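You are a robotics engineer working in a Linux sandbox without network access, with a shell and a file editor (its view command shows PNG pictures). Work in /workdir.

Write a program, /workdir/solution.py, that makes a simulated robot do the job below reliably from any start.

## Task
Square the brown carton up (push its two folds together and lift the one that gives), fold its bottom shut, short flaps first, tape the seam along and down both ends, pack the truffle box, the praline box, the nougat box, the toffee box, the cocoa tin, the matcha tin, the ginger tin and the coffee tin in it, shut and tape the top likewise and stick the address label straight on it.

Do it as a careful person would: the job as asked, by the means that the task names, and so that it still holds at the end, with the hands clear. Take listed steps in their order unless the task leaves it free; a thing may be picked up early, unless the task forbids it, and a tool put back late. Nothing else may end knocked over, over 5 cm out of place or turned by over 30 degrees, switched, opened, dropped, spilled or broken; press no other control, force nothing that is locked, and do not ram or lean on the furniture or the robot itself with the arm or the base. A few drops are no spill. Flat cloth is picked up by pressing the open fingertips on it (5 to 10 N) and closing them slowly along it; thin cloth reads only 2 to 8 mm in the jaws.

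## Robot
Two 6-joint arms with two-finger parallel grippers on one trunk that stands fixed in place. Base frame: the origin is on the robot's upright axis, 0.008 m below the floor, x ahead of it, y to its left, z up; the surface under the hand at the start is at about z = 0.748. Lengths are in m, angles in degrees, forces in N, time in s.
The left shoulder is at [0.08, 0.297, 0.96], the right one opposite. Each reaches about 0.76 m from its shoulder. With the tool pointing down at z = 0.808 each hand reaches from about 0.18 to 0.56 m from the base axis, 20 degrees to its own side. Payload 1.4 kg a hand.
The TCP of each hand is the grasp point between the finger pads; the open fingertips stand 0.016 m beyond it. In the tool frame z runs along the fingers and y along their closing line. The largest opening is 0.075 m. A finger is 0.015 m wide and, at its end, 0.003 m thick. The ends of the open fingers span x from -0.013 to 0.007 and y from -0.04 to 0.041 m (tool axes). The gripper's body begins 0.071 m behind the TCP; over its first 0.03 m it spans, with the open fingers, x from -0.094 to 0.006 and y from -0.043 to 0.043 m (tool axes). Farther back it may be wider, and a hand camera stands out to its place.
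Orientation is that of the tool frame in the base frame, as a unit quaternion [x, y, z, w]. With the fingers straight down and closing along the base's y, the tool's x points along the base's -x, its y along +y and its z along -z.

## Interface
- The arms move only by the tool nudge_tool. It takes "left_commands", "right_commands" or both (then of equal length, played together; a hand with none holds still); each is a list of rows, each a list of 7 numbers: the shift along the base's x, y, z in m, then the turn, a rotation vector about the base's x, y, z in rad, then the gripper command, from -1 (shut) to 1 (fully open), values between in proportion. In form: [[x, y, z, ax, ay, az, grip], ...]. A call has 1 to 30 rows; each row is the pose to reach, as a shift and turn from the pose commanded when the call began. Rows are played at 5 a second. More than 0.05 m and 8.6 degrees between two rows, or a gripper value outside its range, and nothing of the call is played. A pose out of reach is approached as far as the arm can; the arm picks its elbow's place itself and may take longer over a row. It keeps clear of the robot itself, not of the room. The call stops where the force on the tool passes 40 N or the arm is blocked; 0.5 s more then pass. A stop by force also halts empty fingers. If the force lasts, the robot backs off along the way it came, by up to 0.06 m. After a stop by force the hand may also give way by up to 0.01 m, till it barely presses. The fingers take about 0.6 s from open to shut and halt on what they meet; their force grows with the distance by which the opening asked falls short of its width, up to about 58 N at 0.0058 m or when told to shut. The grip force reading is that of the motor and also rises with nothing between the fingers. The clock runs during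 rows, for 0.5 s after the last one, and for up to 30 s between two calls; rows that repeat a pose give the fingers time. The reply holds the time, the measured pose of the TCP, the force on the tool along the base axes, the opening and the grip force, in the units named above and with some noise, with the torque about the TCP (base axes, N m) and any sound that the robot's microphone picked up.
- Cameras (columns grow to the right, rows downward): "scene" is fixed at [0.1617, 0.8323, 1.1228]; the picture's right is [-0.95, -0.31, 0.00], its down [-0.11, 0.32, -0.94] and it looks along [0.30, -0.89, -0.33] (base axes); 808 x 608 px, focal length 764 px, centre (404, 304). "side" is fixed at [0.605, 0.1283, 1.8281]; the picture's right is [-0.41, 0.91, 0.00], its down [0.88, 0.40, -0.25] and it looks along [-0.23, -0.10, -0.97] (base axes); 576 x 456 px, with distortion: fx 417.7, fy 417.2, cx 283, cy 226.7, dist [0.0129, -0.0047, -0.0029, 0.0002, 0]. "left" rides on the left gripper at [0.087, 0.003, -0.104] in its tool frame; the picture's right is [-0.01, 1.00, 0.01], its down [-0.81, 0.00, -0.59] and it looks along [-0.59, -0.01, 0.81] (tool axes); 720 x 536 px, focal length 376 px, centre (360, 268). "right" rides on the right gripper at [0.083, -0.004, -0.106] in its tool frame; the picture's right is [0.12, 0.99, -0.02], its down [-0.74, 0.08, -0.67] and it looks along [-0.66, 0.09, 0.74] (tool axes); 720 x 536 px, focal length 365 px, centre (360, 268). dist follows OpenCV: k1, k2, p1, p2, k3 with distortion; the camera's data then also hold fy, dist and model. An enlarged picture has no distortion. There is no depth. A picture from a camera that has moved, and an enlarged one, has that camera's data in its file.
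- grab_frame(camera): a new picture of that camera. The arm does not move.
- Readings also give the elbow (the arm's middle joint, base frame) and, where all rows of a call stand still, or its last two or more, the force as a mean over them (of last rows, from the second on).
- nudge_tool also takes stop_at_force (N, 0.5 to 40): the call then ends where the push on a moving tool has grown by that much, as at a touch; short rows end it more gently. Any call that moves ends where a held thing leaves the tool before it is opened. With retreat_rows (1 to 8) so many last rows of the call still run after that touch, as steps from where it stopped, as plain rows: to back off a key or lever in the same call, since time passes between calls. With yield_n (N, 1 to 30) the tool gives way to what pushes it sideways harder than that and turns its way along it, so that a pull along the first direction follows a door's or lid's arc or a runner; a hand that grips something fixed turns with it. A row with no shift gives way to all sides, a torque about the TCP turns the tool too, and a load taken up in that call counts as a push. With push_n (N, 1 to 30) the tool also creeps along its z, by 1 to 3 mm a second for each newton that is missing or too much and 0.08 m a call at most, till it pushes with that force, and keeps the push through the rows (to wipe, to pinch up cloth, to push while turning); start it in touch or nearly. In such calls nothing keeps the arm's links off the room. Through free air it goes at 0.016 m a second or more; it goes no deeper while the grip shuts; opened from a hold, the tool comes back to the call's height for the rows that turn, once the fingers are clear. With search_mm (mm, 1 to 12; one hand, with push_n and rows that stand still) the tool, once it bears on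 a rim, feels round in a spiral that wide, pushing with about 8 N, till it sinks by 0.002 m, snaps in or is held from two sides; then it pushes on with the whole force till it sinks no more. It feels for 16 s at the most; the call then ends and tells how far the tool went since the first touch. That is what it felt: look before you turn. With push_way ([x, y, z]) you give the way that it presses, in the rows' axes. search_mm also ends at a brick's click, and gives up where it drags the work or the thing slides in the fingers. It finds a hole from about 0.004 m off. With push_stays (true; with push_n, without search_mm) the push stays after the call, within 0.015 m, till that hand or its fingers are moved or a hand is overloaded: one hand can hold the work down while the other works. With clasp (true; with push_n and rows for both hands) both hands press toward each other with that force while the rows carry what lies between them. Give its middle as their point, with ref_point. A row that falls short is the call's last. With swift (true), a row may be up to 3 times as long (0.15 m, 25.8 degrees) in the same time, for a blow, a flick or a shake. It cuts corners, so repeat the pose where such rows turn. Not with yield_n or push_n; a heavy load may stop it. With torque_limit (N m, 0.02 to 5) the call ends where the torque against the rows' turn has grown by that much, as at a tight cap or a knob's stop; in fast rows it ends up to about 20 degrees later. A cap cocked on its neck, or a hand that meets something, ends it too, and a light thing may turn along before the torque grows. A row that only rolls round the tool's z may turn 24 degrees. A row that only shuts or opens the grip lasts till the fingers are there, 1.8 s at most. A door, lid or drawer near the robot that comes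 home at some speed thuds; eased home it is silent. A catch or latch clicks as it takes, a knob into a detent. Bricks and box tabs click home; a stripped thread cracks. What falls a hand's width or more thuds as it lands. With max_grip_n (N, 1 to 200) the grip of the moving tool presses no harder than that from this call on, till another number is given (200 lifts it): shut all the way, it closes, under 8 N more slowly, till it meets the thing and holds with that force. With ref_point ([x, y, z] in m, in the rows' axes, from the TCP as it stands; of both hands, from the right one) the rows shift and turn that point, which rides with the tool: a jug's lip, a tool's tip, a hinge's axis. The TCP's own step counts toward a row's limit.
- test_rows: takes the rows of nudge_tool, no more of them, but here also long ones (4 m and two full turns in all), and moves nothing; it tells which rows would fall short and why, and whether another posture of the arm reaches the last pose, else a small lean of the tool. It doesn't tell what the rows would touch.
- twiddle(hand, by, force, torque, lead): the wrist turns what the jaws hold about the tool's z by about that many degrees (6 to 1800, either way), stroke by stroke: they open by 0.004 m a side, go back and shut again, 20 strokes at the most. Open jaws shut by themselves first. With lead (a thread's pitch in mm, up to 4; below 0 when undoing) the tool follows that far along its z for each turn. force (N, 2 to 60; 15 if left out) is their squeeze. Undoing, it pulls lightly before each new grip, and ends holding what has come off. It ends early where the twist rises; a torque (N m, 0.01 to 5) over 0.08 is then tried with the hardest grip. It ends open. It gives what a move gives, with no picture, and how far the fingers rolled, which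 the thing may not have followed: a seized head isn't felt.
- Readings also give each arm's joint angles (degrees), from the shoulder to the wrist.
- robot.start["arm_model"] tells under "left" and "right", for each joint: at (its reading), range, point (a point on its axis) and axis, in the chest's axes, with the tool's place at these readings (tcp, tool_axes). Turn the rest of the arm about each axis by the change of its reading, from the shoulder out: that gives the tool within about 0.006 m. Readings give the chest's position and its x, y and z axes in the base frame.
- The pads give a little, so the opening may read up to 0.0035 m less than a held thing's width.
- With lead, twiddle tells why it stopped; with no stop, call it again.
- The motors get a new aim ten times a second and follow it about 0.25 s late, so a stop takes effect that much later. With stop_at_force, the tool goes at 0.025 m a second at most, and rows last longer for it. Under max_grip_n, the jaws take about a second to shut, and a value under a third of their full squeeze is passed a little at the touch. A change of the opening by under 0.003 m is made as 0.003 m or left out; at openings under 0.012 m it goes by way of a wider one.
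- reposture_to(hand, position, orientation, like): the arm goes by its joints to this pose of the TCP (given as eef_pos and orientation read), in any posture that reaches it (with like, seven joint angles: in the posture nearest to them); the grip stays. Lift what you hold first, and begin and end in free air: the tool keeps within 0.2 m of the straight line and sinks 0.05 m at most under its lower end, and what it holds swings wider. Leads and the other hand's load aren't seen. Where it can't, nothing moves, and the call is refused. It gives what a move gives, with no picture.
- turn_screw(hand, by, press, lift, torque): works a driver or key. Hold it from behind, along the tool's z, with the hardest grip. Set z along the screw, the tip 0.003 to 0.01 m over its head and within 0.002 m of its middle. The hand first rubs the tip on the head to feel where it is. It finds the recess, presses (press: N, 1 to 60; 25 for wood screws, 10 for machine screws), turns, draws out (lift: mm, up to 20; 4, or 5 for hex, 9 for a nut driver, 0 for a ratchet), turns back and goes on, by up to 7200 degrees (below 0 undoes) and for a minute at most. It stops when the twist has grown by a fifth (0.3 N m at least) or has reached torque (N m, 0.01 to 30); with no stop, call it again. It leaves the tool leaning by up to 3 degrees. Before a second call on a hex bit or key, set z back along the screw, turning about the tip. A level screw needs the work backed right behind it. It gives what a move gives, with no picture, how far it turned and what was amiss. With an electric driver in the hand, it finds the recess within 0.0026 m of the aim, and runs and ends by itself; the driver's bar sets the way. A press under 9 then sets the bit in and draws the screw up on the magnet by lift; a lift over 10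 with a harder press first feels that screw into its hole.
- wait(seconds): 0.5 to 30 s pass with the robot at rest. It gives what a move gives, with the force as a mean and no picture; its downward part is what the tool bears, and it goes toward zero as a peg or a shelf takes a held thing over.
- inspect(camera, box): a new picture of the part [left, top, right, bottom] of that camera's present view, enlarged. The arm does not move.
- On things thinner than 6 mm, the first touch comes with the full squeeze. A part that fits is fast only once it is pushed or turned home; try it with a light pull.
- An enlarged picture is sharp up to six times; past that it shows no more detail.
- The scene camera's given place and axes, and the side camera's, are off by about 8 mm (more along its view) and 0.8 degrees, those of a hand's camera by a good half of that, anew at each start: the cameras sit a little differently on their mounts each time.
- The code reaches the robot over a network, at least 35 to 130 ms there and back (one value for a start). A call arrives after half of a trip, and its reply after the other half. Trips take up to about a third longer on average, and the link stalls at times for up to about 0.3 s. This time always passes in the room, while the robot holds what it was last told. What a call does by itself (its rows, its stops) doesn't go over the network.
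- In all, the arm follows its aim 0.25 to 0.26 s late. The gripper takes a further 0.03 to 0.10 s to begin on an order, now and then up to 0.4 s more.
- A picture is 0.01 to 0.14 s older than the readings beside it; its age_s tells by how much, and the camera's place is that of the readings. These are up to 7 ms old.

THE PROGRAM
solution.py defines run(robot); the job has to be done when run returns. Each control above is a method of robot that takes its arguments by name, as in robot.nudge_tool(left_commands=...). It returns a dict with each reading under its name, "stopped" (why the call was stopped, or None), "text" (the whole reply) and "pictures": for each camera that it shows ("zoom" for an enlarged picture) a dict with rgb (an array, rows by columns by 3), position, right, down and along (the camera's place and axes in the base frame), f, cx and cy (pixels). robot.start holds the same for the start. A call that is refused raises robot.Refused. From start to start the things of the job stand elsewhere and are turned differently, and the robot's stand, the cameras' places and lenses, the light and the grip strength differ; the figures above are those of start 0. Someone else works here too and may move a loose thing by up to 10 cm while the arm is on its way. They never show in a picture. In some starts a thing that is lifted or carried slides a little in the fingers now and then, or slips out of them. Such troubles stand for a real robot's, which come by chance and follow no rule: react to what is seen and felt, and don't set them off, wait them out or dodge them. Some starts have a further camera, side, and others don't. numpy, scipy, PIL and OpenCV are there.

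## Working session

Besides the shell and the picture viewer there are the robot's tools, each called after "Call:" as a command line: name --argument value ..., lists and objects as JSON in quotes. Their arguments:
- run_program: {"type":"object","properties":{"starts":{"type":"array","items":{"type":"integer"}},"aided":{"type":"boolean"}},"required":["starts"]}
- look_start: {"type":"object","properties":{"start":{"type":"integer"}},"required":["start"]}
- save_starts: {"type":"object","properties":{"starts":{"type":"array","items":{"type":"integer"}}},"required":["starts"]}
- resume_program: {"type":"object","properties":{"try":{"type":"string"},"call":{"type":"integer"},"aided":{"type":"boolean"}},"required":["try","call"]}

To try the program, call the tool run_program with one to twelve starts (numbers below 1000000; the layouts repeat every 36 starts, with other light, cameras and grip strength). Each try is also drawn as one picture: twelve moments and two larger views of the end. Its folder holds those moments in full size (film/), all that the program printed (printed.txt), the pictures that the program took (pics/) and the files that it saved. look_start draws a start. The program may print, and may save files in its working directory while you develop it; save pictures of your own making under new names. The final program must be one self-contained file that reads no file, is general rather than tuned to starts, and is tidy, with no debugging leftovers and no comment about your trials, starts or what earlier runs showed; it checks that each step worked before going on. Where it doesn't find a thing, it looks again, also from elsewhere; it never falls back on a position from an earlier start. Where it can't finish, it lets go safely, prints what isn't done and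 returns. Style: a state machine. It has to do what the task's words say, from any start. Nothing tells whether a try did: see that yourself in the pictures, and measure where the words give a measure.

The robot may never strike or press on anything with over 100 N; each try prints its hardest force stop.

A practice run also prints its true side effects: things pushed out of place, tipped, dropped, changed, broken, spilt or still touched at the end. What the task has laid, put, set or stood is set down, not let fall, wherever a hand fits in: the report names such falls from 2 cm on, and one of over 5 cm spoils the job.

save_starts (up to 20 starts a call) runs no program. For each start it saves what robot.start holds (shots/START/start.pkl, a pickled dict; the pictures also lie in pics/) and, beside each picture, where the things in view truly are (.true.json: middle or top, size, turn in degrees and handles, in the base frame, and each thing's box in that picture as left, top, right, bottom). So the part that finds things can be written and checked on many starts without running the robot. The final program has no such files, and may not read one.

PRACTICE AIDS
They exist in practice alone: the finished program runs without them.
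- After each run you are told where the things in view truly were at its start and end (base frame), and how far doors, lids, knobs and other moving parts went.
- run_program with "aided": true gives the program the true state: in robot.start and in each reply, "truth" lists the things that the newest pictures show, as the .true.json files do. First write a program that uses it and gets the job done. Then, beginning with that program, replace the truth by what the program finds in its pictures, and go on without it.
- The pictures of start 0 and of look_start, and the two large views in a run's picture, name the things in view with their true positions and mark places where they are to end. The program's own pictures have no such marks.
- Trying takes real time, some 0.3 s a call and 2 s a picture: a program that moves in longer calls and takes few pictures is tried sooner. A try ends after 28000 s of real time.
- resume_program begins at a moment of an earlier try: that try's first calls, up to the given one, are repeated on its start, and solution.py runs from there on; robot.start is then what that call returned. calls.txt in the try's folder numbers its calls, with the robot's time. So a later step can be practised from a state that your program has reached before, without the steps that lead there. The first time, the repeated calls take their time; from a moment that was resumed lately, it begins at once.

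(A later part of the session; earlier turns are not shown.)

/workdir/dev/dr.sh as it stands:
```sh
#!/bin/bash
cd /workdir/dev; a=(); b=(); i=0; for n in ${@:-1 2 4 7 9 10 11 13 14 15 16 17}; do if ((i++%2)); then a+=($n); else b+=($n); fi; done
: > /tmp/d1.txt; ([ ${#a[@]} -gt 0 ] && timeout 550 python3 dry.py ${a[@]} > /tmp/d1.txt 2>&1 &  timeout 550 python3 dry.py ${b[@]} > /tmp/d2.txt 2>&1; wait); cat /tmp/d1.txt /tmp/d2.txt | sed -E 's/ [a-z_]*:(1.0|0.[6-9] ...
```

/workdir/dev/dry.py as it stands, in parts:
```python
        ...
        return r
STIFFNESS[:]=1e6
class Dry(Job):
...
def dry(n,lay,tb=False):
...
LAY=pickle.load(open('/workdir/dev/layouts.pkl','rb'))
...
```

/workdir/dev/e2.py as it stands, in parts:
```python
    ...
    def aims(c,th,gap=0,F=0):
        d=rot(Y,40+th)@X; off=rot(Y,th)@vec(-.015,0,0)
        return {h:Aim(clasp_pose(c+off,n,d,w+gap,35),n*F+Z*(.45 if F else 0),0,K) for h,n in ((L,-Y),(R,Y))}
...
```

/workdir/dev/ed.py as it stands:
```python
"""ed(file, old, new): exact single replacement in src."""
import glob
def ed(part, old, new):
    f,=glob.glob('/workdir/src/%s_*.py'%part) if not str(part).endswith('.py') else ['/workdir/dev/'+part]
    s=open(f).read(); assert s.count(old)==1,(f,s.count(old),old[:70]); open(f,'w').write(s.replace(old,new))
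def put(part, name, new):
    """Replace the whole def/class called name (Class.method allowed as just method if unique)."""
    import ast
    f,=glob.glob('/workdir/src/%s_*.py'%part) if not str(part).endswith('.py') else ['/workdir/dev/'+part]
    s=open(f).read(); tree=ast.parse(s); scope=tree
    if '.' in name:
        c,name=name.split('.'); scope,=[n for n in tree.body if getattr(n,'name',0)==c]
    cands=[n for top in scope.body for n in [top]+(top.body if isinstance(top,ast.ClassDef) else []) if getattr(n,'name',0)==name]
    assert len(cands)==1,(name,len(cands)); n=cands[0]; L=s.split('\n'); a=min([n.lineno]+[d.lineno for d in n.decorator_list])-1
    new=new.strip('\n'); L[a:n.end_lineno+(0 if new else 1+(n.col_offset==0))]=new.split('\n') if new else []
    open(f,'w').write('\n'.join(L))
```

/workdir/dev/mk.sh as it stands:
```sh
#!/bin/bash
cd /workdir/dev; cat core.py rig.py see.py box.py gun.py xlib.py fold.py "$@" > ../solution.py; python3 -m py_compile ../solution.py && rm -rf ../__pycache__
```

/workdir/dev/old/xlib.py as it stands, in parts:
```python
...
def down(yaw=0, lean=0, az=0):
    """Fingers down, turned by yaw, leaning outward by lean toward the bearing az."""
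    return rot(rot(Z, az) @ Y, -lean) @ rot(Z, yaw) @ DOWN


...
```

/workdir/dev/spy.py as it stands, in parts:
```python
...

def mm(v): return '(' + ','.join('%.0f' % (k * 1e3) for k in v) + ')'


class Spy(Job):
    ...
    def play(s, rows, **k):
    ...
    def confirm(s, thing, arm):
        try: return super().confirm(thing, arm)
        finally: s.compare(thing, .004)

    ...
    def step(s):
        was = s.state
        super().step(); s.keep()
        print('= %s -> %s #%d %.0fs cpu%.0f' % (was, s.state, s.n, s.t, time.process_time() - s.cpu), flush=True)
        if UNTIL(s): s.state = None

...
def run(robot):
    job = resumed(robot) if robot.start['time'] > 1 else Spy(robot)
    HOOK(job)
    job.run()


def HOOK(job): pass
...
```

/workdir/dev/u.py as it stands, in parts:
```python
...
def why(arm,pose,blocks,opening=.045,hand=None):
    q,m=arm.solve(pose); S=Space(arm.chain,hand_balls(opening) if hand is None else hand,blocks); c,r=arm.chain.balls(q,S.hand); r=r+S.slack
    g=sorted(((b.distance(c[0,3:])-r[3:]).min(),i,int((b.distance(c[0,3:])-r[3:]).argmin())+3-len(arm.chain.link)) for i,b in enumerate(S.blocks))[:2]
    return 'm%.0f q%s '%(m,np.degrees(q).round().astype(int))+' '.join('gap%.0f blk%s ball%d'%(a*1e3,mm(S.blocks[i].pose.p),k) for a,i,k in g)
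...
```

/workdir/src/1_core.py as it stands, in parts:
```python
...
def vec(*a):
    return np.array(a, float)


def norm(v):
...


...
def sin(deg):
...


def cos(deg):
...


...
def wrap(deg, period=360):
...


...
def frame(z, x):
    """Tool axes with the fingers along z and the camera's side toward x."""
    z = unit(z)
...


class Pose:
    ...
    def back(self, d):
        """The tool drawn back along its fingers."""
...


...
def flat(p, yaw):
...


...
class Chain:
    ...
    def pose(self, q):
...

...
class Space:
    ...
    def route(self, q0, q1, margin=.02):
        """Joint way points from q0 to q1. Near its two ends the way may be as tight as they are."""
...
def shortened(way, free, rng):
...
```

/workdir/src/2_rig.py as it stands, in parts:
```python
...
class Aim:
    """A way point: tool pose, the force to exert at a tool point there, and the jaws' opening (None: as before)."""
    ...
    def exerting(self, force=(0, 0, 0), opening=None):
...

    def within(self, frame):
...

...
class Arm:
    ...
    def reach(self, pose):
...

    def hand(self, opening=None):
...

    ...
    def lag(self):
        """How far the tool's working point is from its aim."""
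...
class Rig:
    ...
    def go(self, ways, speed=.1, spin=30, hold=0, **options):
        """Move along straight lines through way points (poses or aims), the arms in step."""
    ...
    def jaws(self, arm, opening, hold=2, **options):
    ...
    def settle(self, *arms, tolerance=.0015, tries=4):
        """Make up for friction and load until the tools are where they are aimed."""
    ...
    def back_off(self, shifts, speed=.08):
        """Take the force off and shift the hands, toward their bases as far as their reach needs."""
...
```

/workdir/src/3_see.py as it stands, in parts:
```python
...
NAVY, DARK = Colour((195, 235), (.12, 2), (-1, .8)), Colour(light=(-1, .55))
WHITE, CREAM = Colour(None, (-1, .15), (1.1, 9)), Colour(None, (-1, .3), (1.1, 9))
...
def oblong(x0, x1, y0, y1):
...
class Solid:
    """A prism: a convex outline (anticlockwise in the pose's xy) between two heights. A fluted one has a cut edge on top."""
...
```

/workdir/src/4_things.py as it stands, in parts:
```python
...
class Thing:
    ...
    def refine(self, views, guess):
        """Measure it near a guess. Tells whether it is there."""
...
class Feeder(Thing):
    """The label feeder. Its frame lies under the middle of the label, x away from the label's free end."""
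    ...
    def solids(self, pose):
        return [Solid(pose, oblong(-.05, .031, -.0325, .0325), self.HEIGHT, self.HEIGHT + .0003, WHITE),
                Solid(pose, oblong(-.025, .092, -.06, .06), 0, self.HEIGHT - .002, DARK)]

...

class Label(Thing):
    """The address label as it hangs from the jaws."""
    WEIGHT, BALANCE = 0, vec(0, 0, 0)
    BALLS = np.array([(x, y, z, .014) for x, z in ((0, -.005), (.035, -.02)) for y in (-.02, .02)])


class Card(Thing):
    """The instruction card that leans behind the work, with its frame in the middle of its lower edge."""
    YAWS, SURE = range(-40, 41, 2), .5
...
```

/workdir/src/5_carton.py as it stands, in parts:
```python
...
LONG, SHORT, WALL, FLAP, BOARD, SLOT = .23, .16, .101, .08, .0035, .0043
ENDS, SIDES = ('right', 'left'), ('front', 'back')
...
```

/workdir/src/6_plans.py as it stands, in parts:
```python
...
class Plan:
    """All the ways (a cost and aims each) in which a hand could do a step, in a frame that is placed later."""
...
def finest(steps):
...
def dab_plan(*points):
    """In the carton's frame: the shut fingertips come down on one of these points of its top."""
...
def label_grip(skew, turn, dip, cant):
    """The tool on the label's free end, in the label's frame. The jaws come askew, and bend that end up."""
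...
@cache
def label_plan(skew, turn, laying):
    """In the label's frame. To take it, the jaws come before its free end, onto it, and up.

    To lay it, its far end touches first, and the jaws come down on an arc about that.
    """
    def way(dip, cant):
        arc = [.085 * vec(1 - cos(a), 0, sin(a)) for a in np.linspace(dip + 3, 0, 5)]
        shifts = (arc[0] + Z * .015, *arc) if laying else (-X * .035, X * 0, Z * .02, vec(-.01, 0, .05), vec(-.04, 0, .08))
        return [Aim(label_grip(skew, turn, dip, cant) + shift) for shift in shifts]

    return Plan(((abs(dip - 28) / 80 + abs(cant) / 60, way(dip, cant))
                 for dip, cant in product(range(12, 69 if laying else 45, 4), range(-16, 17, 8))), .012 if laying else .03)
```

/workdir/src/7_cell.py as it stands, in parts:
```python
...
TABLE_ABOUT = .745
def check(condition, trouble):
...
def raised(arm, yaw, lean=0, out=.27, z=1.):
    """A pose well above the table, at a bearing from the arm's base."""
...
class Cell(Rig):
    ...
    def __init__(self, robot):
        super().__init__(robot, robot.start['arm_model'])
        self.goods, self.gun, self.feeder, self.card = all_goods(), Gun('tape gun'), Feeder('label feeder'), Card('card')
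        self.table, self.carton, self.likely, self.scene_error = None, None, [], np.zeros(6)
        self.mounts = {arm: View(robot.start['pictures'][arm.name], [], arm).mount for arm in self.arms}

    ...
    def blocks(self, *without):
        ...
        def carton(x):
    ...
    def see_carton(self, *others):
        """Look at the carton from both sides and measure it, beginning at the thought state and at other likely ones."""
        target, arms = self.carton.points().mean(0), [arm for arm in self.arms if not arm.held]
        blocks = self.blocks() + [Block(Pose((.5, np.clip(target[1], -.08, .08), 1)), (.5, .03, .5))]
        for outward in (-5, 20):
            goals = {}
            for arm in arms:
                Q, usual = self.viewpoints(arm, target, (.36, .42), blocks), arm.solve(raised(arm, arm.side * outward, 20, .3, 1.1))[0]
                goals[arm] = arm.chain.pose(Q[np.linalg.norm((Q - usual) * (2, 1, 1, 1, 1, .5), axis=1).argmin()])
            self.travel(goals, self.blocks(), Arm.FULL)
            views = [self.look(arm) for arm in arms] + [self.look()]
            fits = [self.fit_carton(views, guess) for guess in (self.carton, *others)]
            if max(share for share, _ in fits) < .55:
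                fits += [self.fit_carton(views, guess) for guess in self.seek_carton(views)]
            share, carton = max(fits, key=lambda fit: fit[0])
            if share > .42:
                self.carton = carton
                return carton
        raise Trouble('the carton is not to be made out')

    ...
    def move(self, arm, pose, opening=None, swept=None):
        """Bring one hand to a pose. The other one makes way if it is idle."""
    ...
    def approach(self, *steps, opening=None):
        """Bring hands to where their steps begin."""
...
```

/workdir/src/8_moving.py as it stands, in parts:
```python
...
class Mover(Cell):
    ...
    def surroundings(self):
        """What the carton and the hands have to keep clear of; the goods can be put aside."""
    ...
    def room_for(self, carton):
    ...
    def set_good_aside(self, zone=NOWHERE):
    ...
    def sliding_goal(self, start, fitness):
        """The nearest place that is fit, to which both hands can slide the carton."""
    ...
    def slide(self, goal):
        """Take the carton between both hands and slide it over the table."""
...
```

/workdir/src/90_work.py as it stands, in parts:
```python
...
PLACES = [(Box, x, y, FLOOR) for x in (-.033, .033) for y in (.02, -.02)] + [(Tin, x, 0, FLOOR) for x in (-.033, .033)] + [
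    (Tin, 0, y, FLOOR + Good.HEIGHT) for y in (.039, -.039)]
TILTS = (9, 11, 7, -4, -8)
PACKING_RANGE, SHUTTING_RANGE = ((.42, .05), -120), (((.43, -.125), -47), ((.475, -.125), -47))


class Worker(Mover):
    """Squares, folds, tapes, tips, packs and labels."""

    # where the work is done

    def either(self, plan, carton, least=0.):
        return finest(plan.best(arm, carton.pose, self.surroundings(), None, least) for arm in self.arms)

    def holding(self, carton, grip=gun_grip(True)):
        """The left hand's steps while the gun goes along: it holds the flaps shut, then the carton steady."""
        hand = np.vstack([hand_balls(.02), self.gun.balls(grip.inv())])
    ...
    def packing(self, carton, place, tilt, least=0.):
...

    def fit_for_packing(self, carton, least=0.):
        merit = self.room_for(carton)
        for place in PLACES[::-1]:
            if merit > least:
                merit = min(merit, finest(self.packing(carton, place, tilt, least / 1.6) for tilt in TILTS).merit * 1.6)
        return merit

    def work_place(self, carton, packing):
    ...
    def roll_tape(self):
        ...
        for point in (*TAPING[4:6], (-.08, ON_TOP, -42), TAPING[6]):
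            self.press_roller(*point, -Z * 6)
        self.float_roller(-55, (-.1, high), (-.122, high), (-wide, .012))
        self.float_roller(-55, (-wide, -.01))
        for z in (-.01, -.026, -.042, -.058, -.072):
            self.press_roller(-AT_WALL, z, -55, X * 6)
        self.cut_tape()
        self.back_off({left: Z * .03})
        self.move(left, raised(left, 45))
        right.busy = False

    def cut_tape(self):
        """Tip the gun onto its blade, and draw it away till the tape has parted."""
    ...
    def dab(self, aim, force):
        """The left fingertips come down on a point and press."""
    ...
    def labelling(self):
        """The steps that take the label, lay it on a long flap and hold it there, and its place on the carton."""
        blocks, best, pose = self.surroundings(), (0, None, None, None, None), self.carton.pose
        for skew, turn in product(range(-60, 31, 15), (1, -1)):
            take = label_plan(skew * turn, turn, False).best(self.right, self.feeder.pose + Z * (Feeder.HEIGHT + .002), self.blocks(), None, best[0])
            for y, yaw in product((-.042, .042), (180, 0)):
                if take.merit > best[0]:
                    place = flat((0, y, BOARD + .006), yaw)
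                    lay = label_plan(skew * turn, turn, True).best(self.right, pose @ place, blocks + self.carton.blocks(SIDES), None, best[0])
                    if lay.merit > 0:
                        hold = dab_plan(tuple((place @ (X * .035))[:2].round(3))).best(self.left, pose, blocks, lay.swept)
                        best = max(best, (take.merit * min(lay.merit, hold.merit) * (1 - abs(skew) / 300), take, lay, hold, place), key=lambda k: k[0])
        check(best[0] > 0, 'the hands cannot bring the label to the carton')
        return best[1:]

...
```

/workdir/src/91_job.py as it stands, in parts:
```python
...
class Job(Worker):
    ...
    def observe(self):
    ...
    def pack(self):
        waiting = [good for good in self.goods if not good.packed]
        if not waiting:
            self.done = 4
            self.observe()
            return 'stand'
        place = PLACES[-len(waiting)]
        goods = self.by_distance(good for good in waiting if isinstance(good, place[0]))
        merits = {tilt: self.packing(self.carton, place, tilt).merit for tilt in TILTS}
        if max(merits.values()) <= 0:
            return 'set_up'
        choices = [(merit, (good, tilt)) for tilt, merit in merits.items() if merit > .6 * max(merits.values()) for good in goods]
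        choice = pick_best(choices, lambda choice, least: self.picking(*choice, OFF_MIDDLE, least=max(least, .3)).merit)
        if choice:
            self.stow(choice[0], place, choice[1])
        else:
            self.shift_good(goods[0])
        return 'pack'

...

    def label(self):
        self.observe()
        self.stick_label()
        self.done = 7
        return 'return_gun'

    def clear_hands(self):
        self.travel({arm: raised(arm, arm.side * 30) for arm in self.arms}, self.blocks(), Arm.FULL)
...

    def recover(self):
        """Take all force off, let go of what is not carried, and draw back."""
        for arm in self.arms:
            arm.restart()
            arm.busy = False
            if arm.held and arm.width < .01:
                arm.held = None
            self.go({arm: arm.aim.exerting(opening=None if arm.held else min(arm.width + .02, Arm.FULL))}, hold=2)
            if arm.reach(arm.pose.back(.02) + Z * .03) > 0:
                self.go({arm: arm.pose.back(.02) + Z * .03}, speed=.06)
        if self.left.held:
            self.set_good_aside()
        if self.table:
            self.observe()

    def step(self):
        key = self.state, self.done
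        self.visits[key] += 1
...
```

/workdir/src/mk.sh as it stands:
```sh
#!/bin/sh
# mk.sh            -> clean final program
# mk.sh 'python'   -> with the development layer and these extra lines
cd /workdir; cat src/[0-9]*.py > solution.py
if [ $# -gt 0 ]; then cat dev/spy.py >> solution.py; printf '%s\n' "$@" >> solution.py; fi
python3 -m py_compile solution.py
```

View /workdir/runs/072_start1/film.png

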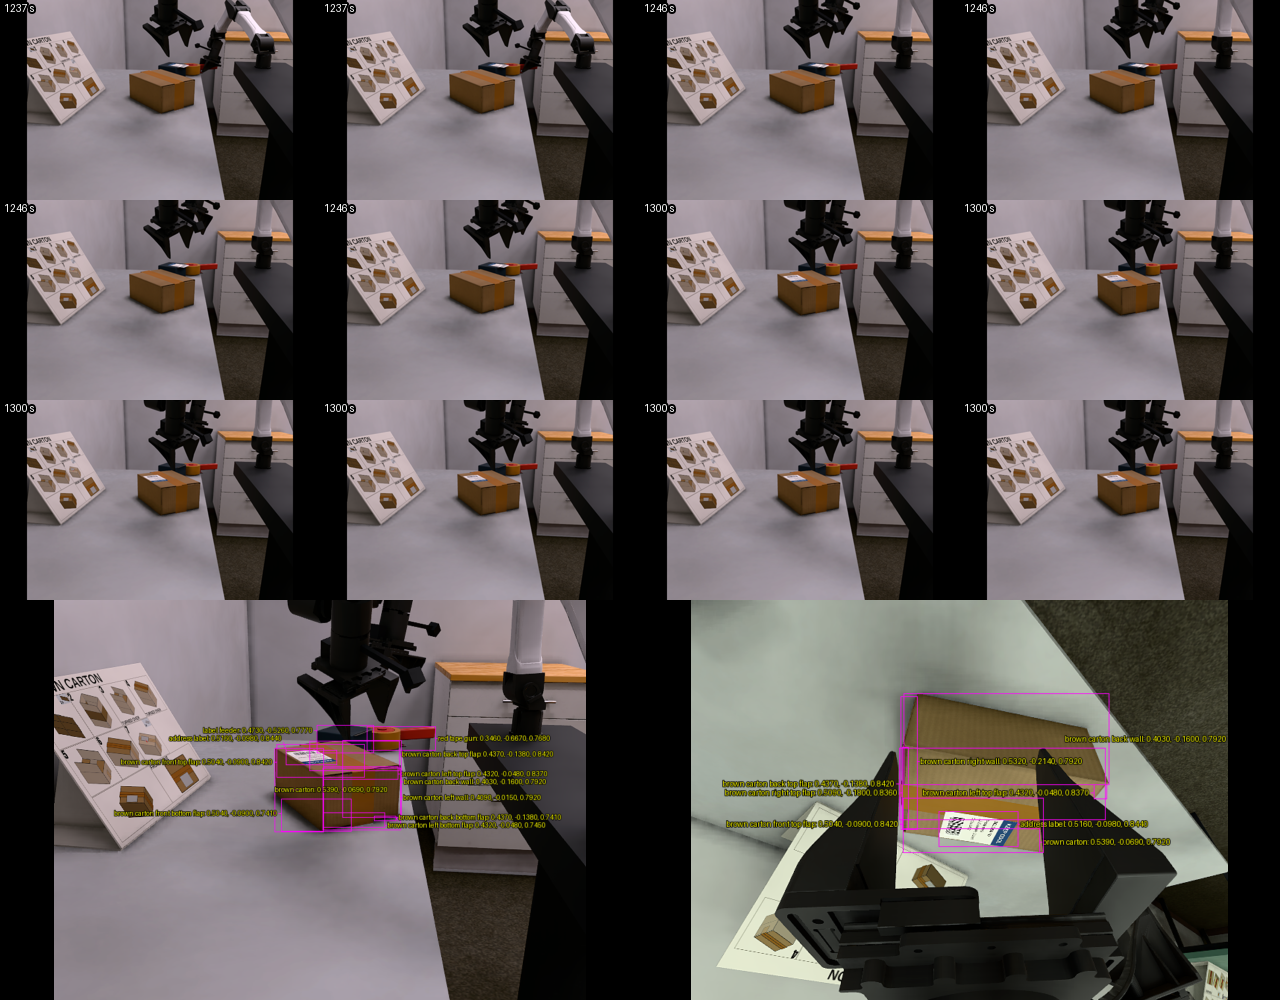

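```bash
cd /workdir/dev; python3 - <<'EOF'
from ed import *
put(6, 'label_plan', '''@cache
def label_plan(skew, turn, laying):
    """In the label's frame. To take it, the jaws come before its free end, onto it, and up.

    To lay it, its far end touches first and the jaws come down on an arc about that. The last three aims draw them away.
    """
    def way(dip, cant):
        arc = [.085 * vec(1 - cos(a), 0, sin(a)) for a in np.linspace(dip + 10, dip / 3, 5)]
        shifts = (arc[0] + Z * .015, *arc, *(arc[-1] + vec(*k) for k in ((-.012, 0, 0), (-.025, 0, .01), (-.025, 0, .04)))) if laying else (
            -X * .035, X * 0, Z * .02, vec(-.01, 0, .05), vec(-.04, 0, .08))
        return [Aim(label_grip(skew, turn, dip, cant) + shift) for shift in shifts]

    return Plan(((dip / 120 + abs(cant) / 60, way(dip, cant)) for dip, cant in product(range(12, 65 if laying else 45, 4), range(-16, 17, 8))),
                .012 if laying else .03)
''')
put(4, 'Label', '''class Label(Thing):
    """The address label. Its balls are the room that it takes as it hangs from the jaws."""
    WEIGHT, BALANCE, TURN = 0, vec(0, 0, 0), 8
    BALLS = np.array([(x, y, z, .014) for x, z in ((0, -.005), (.035, -.02)) for y in (-.02, .02)])

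    def solids(self, pose):
        return [Solid(pose, oblong(-.05, .031, -.0325, .0325), 0, .0003, WHITE)]
''')
ed(4, """[Solid(pose, oblong(-.05, .031, -.0325, .0325), self.HEIGHT, self.HEIGHT + .0003, WHITE),
                Solid(pose, oblong(-.025, .092, -.06, .06), 0, self.HEIGHT - .002, DARK)]""",
"""Label('').solids(pose + Z * self.HEIGHT) + [Solid(pose, oblong(-.025, .092, -.06, .06), 0, self.HEIGHT - .002, DARK)]""")
ed(90, "place = flat((0, y, BOARD + .006), yaw)", "place = flat((0, y, BOARD), yaw)")
ed(90, "product((-.042, .042), (180, 0))", "product((-.04, .04), (180, 0))")
put(90, 'Worker.stick_label', '''    def take_label(self, step):
        arm = self.right
        self.approach(step, opening=.036)
        slip = self.confirm(self.feeder, arm)
        near, there, *off = (aim.within(slip) for aim in step.aims)
        self.go({arm: near}, speed=.04, hold=1)
        self.settle(arm)
        self.go({arm: there}, speed=.04, hold=1)
        check(norm(arm.lag()) < .008, 'the jaws do not get onto the label')
        self.settle(arm, tries=2)
        self.play({arm: [there.exerting(opening=opening) for opening in (.028, .02, .012, 0, 0, 0, 0)]}, max_grip_n=200)
        self.go({arm: off}, speed=.04, hold=1)

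    def stick_label(self):
        """Take the label from its feeder, lay it on the carton and press it down. Returns its place on the carton."""
        left, right = self.arms
        take, lay, hold, place, grip = self.labelling()
        self.take_label(take)
        right.held, right.grip = Label('label'), grip
        self.move(right, lay.aims[0].pose + Z * .02)
        self.go({right: lay.aims[0]}, speed=.04, hold=1)
        self.settle(right)
        self.go({right: lay.aims[1:-3]}, speed=.03, hold=1)
        right.held, right.busy = None, True
        self.dab(hold.aims[0], 6)
        self.jaws(right, .012, hold=3)
        self.go({right: lay.aims[-3:]}, speed=.03)
        left.busy, right.busy = True, False
        self.move(right, raised(right, -35))
        left.busy = False
        for along in (.018, 0, -.018, -.038):
            self.back_off({left: Z * .025})
            press = dab_plan(tuple((place @ (X * along))[:2].round(3))).best(left, self.carton.pose, self.surroundings())
            check(press.merit > 0, 'the hand cannot press the label down')
            self.dab(press.aims[0], 6)
        self.back_off({left: Z * .025})
        return place
''')
ed(90, "blocks, best, pose = self.surroundings(), (0, None, None, None, None), self.carton.pose", "blocks, best, pose = self.surroundings(), (0,), self.carton.pose")
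ed(90, """                        best = max(best, (take.merit * min(lay.merit, hold.merit) * (1 - abs(skew) / 300), take, lay, hold, place), key=lambda k: k[0])""",
"""                        merit = take.merit * min(lay.merit, hold.merit) * (1 - abs(skew) / 300)
                        best = max(best, (merit, take, lay, hold, place, label_grip(skew * turn, turn, 0, 0)), key=lambda k: k[0])""")
ed(90, "lay it on a long flap and hold it there, and its place on the carton.", "lay it on a long flap and hold it there; its place on the carton and in the jaws.")
ed(7, """            if share > .42:
                self.carton = carton
""", """            if share > .42:
                self.carton, self.views = carton, views
""")
ed(7, "self.table, self.carton, self.likely, self.scene_error = None, None, [], np.zeros(6)", "self.table, self.carton, self.likely, self.views, self.scene_error = None, None, [], [], np.zeros(6)")
put(91, 'Job.label', '''    def label(self):
        self.observe()
        place, label = self.stick_label(), Label('label')
        check(label.refine(self.views, self.observe().pose @ place), 'the label is not on the carton')
        self.done = 7
        return 'return_gun'
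''')
ed(91, """        place, label = self.stick_label(), Label('label')
        check(label.refine(self.views, self.observe().pose @ place), 'the label is not on the carton')
""", """        place, carton, label = self.stick_label(), self.observe(), Label('label')
        check(label.refine(self.views, carton.pose @ place), 'the label is not on the carton')
        if abs(wrap(label.pose.yaw - carton.pose.yaw, 180)) > 8:
            print('The label is stuck on askew.')
""")
put(91, 'Job.recover', '''    def recover(self):
        """Take all force off, let go of what is not carried, and draw back."""
        for arm in self.arms:
            arm.aim, arm.bias, arm.busy = Aim(arm.pose), np.zeros(6), False
            if arm.held and arm.width < arm.held.WIDTHS[0]:
                arm.held = None
        self.go({arm: arm.aim.exerting(opening=None if arm.held else min(arm.width + .02, Arm.FULL)) for arm in self.arms}, hold=2)
        for arm in self.arms:
            start, rise = arm.aim.pose, max(TABLE_ABOUT + .22 - arm.aim.pose.p[2], 0)
            way = list(takewhile(lambda pose: arm.reach(pose) > 0, (start.back(.02) + Z * z for z in np.linspace(0, rise, 9))))
            if way and rise:
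                self.go({arm: way}, speed=.07)
        if self.left.held:
            self.set_good_aside()
        if self.table:
            self.observe()
''')
ed(4, "WEIGHT, BALANCE, TURN = 0, vec(0, 0, 0), 8", "WEIGHT, WIDTHS, BALANCE, TURN = 0, (-1, .005), vec(0, 0, 0), 8")
EOF
head -20 ../src/1_core.py
```

```text
import math
from collections import Counter
from functools import cache, cached_property
from itertools import product

import numpy as np
import cv2
from scipy.spatial.transform import Rotation

X, Y, Z = np.eye(3)


# ---------------------------------------------------------------- geometry

def vec(*a):
    return np.array(a, float)


def norm(v):
    return float(np.linalg.norm(v))
```

```bash
cd /workdir/dev; python3 - <<'EOF'
from ed import *
ed(1, "from itertools import product", "from itertools import product, takewhile")
ed(90, """        self.take_label(take)
        right.held, right.grip = Label('label'), grip
""", """        if not right.held:
            self.take_label(take)
            right.held, right.grip = Label('label'), grip
""")
EOF
sed -i 's/^STIFFNESS\[:\]=1e6/STIFFNESS[:]=1e6\nLabel.refine=lambda s,v,g: setattr(s,"pose",g) or True/' dry.py; ./dr.sh
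```

```text
2 FAIL lay_gun_down: no free way for the right hand @['lay_gun', 'put_down', 'approach', 'approach', 'move'] cpu 73 sim 1421 g g g GUN1(.29,-.58,20)/54s square:.3 S(.46,.14,-98) C(.41,.15,-98) C(.45,-.13,-47) g g g g g gather:.4 S(.46,-.13,-77) C(.45,.08,-120) pack:.2 C(.48,-.13,-47)
7 FAIL lay_gun_down: no free way for the right hand @['lay_gun', 'put_down', 'approach', 'approach', 'move'] cpu 91 sim 1344 g g GUN1(.34,-.71,20)/73s C(.43,-.13,-47) g g g S(.43,-.13,-77) C(.36,.05,-130) pack:.3 C(.48,-.13,-47)
10 ok cpu 88 sim 1568 g g g g GUN1(.44,-.65,20)/69s square:.1 C(.43,-.13,-47) g g S(.43,-.13,-77) C(.43,.08,-120) set_up:.5 pack:.2 C(.48,-.13,-47) S(.49,-.10,-47)
13 ok cpu 62 sim 1493 g g GUN1(.43,-.65,20) prepare:.5/46s C(.48,-.13,-47) g g g g g gather:.3 S(.49,-.13,-77) C(.45,.08,-120) pack:.2 C(.48,-.13,-47)
15 ok cpu 58 sim 1513 g GUN1(.44,-.65,20)/42s square:.4 C(.48,-.13,-47) g g g g g g gather:.0 S(.49,-.13,-77) C(.45,.08,-120) pack:.2 C(.48,-.13,-47)
17 ok cpu 96 sim 1500 g GUN1(.42,-.53,36)/78s square:.3 C(.43,-.13,-47) g g S(.43,-.13,-77) C(.39,.11,-120) pack:.2 C(.48,-.13,-47) S(.43,-.07,-47) return_gun:.5
1 ok cpu 77 sim 1499 g GUN1(.37,-.67,28)/58s C(.45,-.13,-47) g g g g S(.46,-.13,-77) C(.43,.08,-120) pack:.2 C(.48,-.13,-47)
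4 FAIL lay_gun_down: no free way for the right hand @['lay_gun', 'put_down', 'approach', 'approach', 'move'] cpu 138 sim 1346 g g g GUN1(.25,-.60,4)/118s S(.37,.14,-84) C(.32,.13,-84) C(.43,-.13,-47) stand:.5 g S(.43,-.13,-77) C(.39,.11,-120) pack:.3 C(.48,-.13,-47)
9 FAIL label: the hands cannot bring the label to the carton @['stick_label', 'labelling'] cpu 170 sim 1469 g g g g g g g N GUN1(.32,-.70,20)/153s C(.43,-.13,-47) S(.43,-.13,-77) C(.39,.11,-120) g pack:.2 C(.48,-.13,-47)
11 ok cpu 76 sim 1499 g g GUN1(.48,-.46,44)/58s square:.4 C(.45,-.13,-47) g g g g gather:.4 S(.46,-.13,-77) C(.42,.09,-120) pack:.3 C(.48,-.13,-47)
```

```bash
cd /workdir/dev; sed -n '/    def free(/,$p;' ../src/1_core.py | head -0; sed -n '262,309p' ../src/1_core.py; python3 - <<'EOF'
from ed import *
put(90, 'Worker.fit_for_packing', '''    def fit_for_packing(self, carton, least=0.):
        merit = self.room_for(carton)
        for place in PLACES:
            if merit > least:
                merit = min(merit, finest(self.packing(carton, place, tilt, least / 2.5) for tilt in tilts(place)).merit * 2.5)
        return merit
''')
ed(90, "TILTS = (9, 11, 7, -4, -8)\n", "")
ed(90, "\n\nclass Worker(", '''

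def tilts(place):
    """The tilts of the hand at which it fits between the short flaps, with a good at this place."""
    return (7, 9, 11) if place[1] else (-8, -4)


class Worker(''')
ed(91, "for tilt in TILTS}", "for tilt in tilts(place)}")
EOF
./q <<'EOF'
from dry import *
j=dry(2,LAY[2]); arm=j.right; B=j.blocks()
print(why(arm,arm.pose,B,hand=arm.hand())); g=j.gun.pose@arm.grip+Z*.045; print(why(arm,g,B,hand=arm.hand()))
print(j.gun.pose.p,j.gun.pose.yaw,j.feeder.pose.p,j.feeder.pose.yaw,j.carton.pose.p, arm.pose.p)
EOF
```

```text
    def route(self, q0, q1, margin=.02):
        """Joint way points from q0 to q1. Near its two ends the way may be as tight as they are."""
        ends = np.array([q0, q1])
        tight = np.minimum(self.gaps(ends) - .001, margin)

        def free(a, b):
            Q = np.linspace(a, b, int(np.abs(b - a).max() / .025) + 2)
            away = np.abs(Q[:, None] - ends).max(2)
            return (self.gaps(Q) >= np.minimum((tight + np.maximum(away - .03, 0) * .03).min(1), margin)).all()

        if free(q0, q1):
            return [q0, q1]
        rng = np.random.default_rng(0)
        low = np.maximum(self.chain.limits[:, 0] + .1, ends.min(0) - .8)
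        high = np.minimum(self.chain.limits[:, 1] - .1, ends.max(0) + .8)
        low[2] = max(low[2], .5)
        trees = [[(q0, None)], [(q1, None)]]
        for i in range(3000):
            tree, other = trees[i % 2], trees[1 - i % 2]
            aim = rng.uniform(low, high)
            near = min(tree, key=lambda node: norm(node[0] - aim))
            new = near[0] + (aim - near[0]) * min(1, rng.uniform(.15, .7) / norm(aim - near[0]))
            if not free(near[0], new):
                continue
            tree.append((new, near))
            meet = min(other, key=lambda node: norm(node[0] - new))
            if free(new, meet[0]):
                halves = [[], []]
                for half, node in ((halves[i % 2], tree[-1]), (halves[1 - i % 2], meet)):
                    while node:
                        half.append(node[0])
                        node = node[1]
                return shortened(halves[0][::-1] + halves[1], free, rng)
        return None


def shortened(way, free, rng):
    for _ in range(60):
        if len(way) < 3:
            break
        i, j = sorted(rng.choice(len(way) - 1, 2, replace=False))
        a, b = (way[k] + (way[k + 1] - way[k]) * rng.uniform() for k in (i, j))
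        if free(way[i], way[j + 1]):
            way = way[:i + 1] + way[j + 1:]
        elif free(a, b):
            way = way[:i + 1] + [a, b] + way[j + 1:]
    return way
2 FAIL lay_gun_down: no free way for the right hand @['lay_gun', 'put_down', 'approach', 'approach', 'move'] cpu 26 sim 1416 survey:1.0 g g g GUN1(0.29,-0.58,20) prepare:0.9/6s square:0.3 S(0.46,0.14,-98) C(0.41,0.15,-98) C(0.45,-0.13,-47) stand:0.6 fold:0.7 tape:0.8 lay_gun_down:1.0 g g g g g gather:0.4 S(0.46,-0.13,-77) turn_over:0.8/4s C(0.45,0.06,-120) set_up:0.7 pack:0.2 C(0.48,-0.13,-47) stand:0.9 fold:0.7 tape:0.8
m38 q[ 72  13 137 -40 131 -28] gap13 blk(713,-15,635) ball47 gap18 blk(504,-103,841) ball39
m31 q[-73  34 109  38  70  87] gap22 blk(451,-459,772) ball40 gap37 blk(713,-15,635) ball47
[ 0.293 -0.58   0.735] 19.98760973215143 [ 0.421 -0.445  0.735] -24.023067349743418 [ 0.475 -0.13   0.839] [0.305 0.058 0.933]
```

```bash
cd /workdir/dev; python3 - <<'EOF'
from ed import *
ed(90, """        self.move(left, raised(left, 45))
        right.busy = False
""", """        self.move(left, raised(left, 45))
        self.back_off({right: Z * .08})
        right.busy = False
""")
ed(1, """                return shortened(halves[0][::-1] + halves[1], free, rng)
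        return None
""", """                return shortened(halves[0][::-1] + halves[1], free, rng)
        return self.route(q0, q1, margin / 2) if margin > .008 else None
""")
ed(1, "for i in range(3000):", "for i in range(2000):")
put(90, 'Worker.labelling', '''    def labelling(self, carton, least=0.):
        """A merit; the steps that take the label, lay it on a long flap and hold it there; its place on the carton and in the jaws."""
        blocks, best = self.surroundings(), (least,)
        for skew, turn in product(range(-60, 31, 15), (1, -1)):
            take = label_plan(skew * turn, turn, False).best(self.right, self.feeder.pose + Z * (Feeder.HEIGHT + .002), blocks + carton.blocks())
            worth = min(take.merit * 1.4, 1) * (1.6 - abs(skew) / 200)
            for place in (flat((0, y, BOARD), yaw) for y, yaw in product((-.04, .04), (180, 0)) if worth > 0):
                lay = label_plan(skew * turn, turn, True).best(self.right, carton.pose @ place, blocks + carton.blocks(SIDES), None, best[0] / worth)
                if lay.merit > 0:
                    hold = dab_plan(tuple((place @ (X * .035))[:2].round(3))).best(self.left, carton.pose, blocks, lay.swept)
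                    if worth * min(lay.merit, hold.merit) > best[0]:
                        best = worth * min(lay.merit, hold.merit), take, lay, hold, place, label_grip(skew * turn, turn, 0, 0)
        return best
''')
ed(90, """    def stick_label(self):
        \"\"\"Take the label from its feeder, lay it on the carton and press it down. Returns its place on the carton.\"\"\"
        left, right = self.arms
        take, lay, hold, place, grip = self.labelling()
""", """    def stick_label(self, take, lay, hold, place, grip):
        \"\"\"Take the label from its feeder, lay it on the carton and press it down.\"\"\"
        left, right = self.arms
""")
ed(90, """        self.back_off({left: Z * .025})
        return place
""", """        self.back_off({left: Z * .025})
""")
put(91, 'Job.label', '''    def label(self):
        merit, *how = self.labelling(self.observe())
        if merit < (.1 if self.visits['label', self.done] > 2 else .4):
            self.slide(self.sliding_goal(self.carton, lambda goal, least: self.labelling(goal, least)[0]))
            return 'label'
        self.stick_label(*how)
        carton, label = self.observe(), Label('label')
        check(label.refine(self.views, carton.pose @ how[3]), 'the label is not on the carton')
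        if abs(wrap(label.pose.yaw - carton.pose.yaw, 180)) > 8:
            print('The label is stuck on askew.')
        self.done = 7
        return 'return_gun'
''')
EOF
./dr.sh
```

```text
2 ok cpu 24 sim 1608 g g g GUN1(.29,-.58,20) square:.3 S(.46,.14,-98) C(.41,.15,-98) C(.45,-.13,-47) g g g g g gather:.4 S(.46,-.13,-77) C(.45,.06,-120) pack:.2 C(.48,-.13,-47) label:.4 S(.49,-.07,-47)
7 ok cpu 18 sim 1504 g g GUN1(.34,-.71,20) C(.43,-.13,-47) g g g S(.43,-.13,-77) C(.40,.03,-130) pack:.2 C(.48,-.13,-47)
10 ok cpu 19 sim 1569 g g g g GUN1(.44,-.65,20) square:.1 C(.43,-.13,-47) g g S(.43,-.13,-77) C(.45,.06,-120) set_up:.4 pack:.2 C(.48,-.13,-47) S(.49,-.10,-47)
13 ok cpu 16 sim 1496 g g GUN1(.43,-.65,20) prepare:.5 C(.48,-.13,-47) g g g g g gather:.3 S(.49,-.13,-77) C(.46,.05,-120) pack:.2 C(.48,-.13,-47)
15 ok cpu 17 sim 1507 g GUN1(.44,-.65,20) square:.4 C(.48,-.13,-47) g g g g g g gather:.0 S(.49,-.13,-77) C(.46,.05,-120) pack:.2 C(.48,-.13,-47)
17 ok cpu 18 sim 1485 g GUN1(.42,-.53,36) square:.3 C(.43,-.13,-47) g g S(.43,-.13,-77) C(.45,.06,-120) set_up:.3 pack:.2 C(.48,-.13,-47) S(.43,-.07,-47) return_gun:.5
1 ok cpu 23 sim 1505 g GUN1(.37,-.67,28) C(.45,-.13,-47) g g g g S(.46,-.13,-77) C(.43,.06,-120) pack:.2 C(.48,-.13,-47)
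4 ok cpu 21 sim 1524 g g g GUN1(.25,-.60,4) S(.37,.14,-84) C(.32,.13,-84) C(.43,-.13,-47) stand:.5 g S(.43,-.13,-77) C(.43,.06,-120) set_up:.4 pack:.2 C(.48,-.13,-47) S(.46,-.10,-47)
9 ok cpu 24 sim 1618 g g g g N GUN1(.32,-.70,20) C(.43,-.13,-47) S(.43,-.13,-77) C(.43,.06,-120) set_up:.4 g g g pack:.2 C(.48,-.13,-47) S(.46,-.16,-62) S(.46,-.16,-92)
11 ok cpu 17 sim 1481 g g GUN1(.48,-.46,44) square:.4 C(.45,-.13,-47) g g g g gather:.4 S(.46,-.13,-77) C(.43,.06,-120) pack:.2 C(.48,-.13,-47)
14 ok cpu 17 sim 1511 g g g g g GUN1(.50,-.59,-108) S(.40,.02,-95) C(.35,.02,-95) C(.43,-.13,-47) g S(.43,-.13,-77) C(.43,.06,-120) set_up:.4 pack:.2 C(.48,-.13,-47) label:.5
16 ok cpu 16 sim 1498 g GUN1(.44,-.59,28) square:.3 C(.43,-.13,-47) g g g C(.40,.08,-107) set_up:.5 g pack:.2 C(.48,-.13,-47) S(.46,-.04,-47) return_gun:.5
```

```bash
cd /workdir/dev; python3 - <<'EOF'
from ed import *
ed('spy.py', "def mm(v):", "shout = print\nif '__file__' not in globals() or 'dev' not in __file__:\n    def print(*a, **k): shout(*a, file=open('log.txt', 'a'))\n\n\ndef mm(v):")
ed('spy.py', """    job.run()
""", """    job.run()
    shout('done', job.done, dict(job.failures), job.n)
""")
EOF
./q <<'EOF'
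from u import *
print('ok')
EOF
cd ..; src/mk.sh "def UNTIL(job): return sum(job.failures.values())>4 or job.n>1400"
```

```text
ok
```

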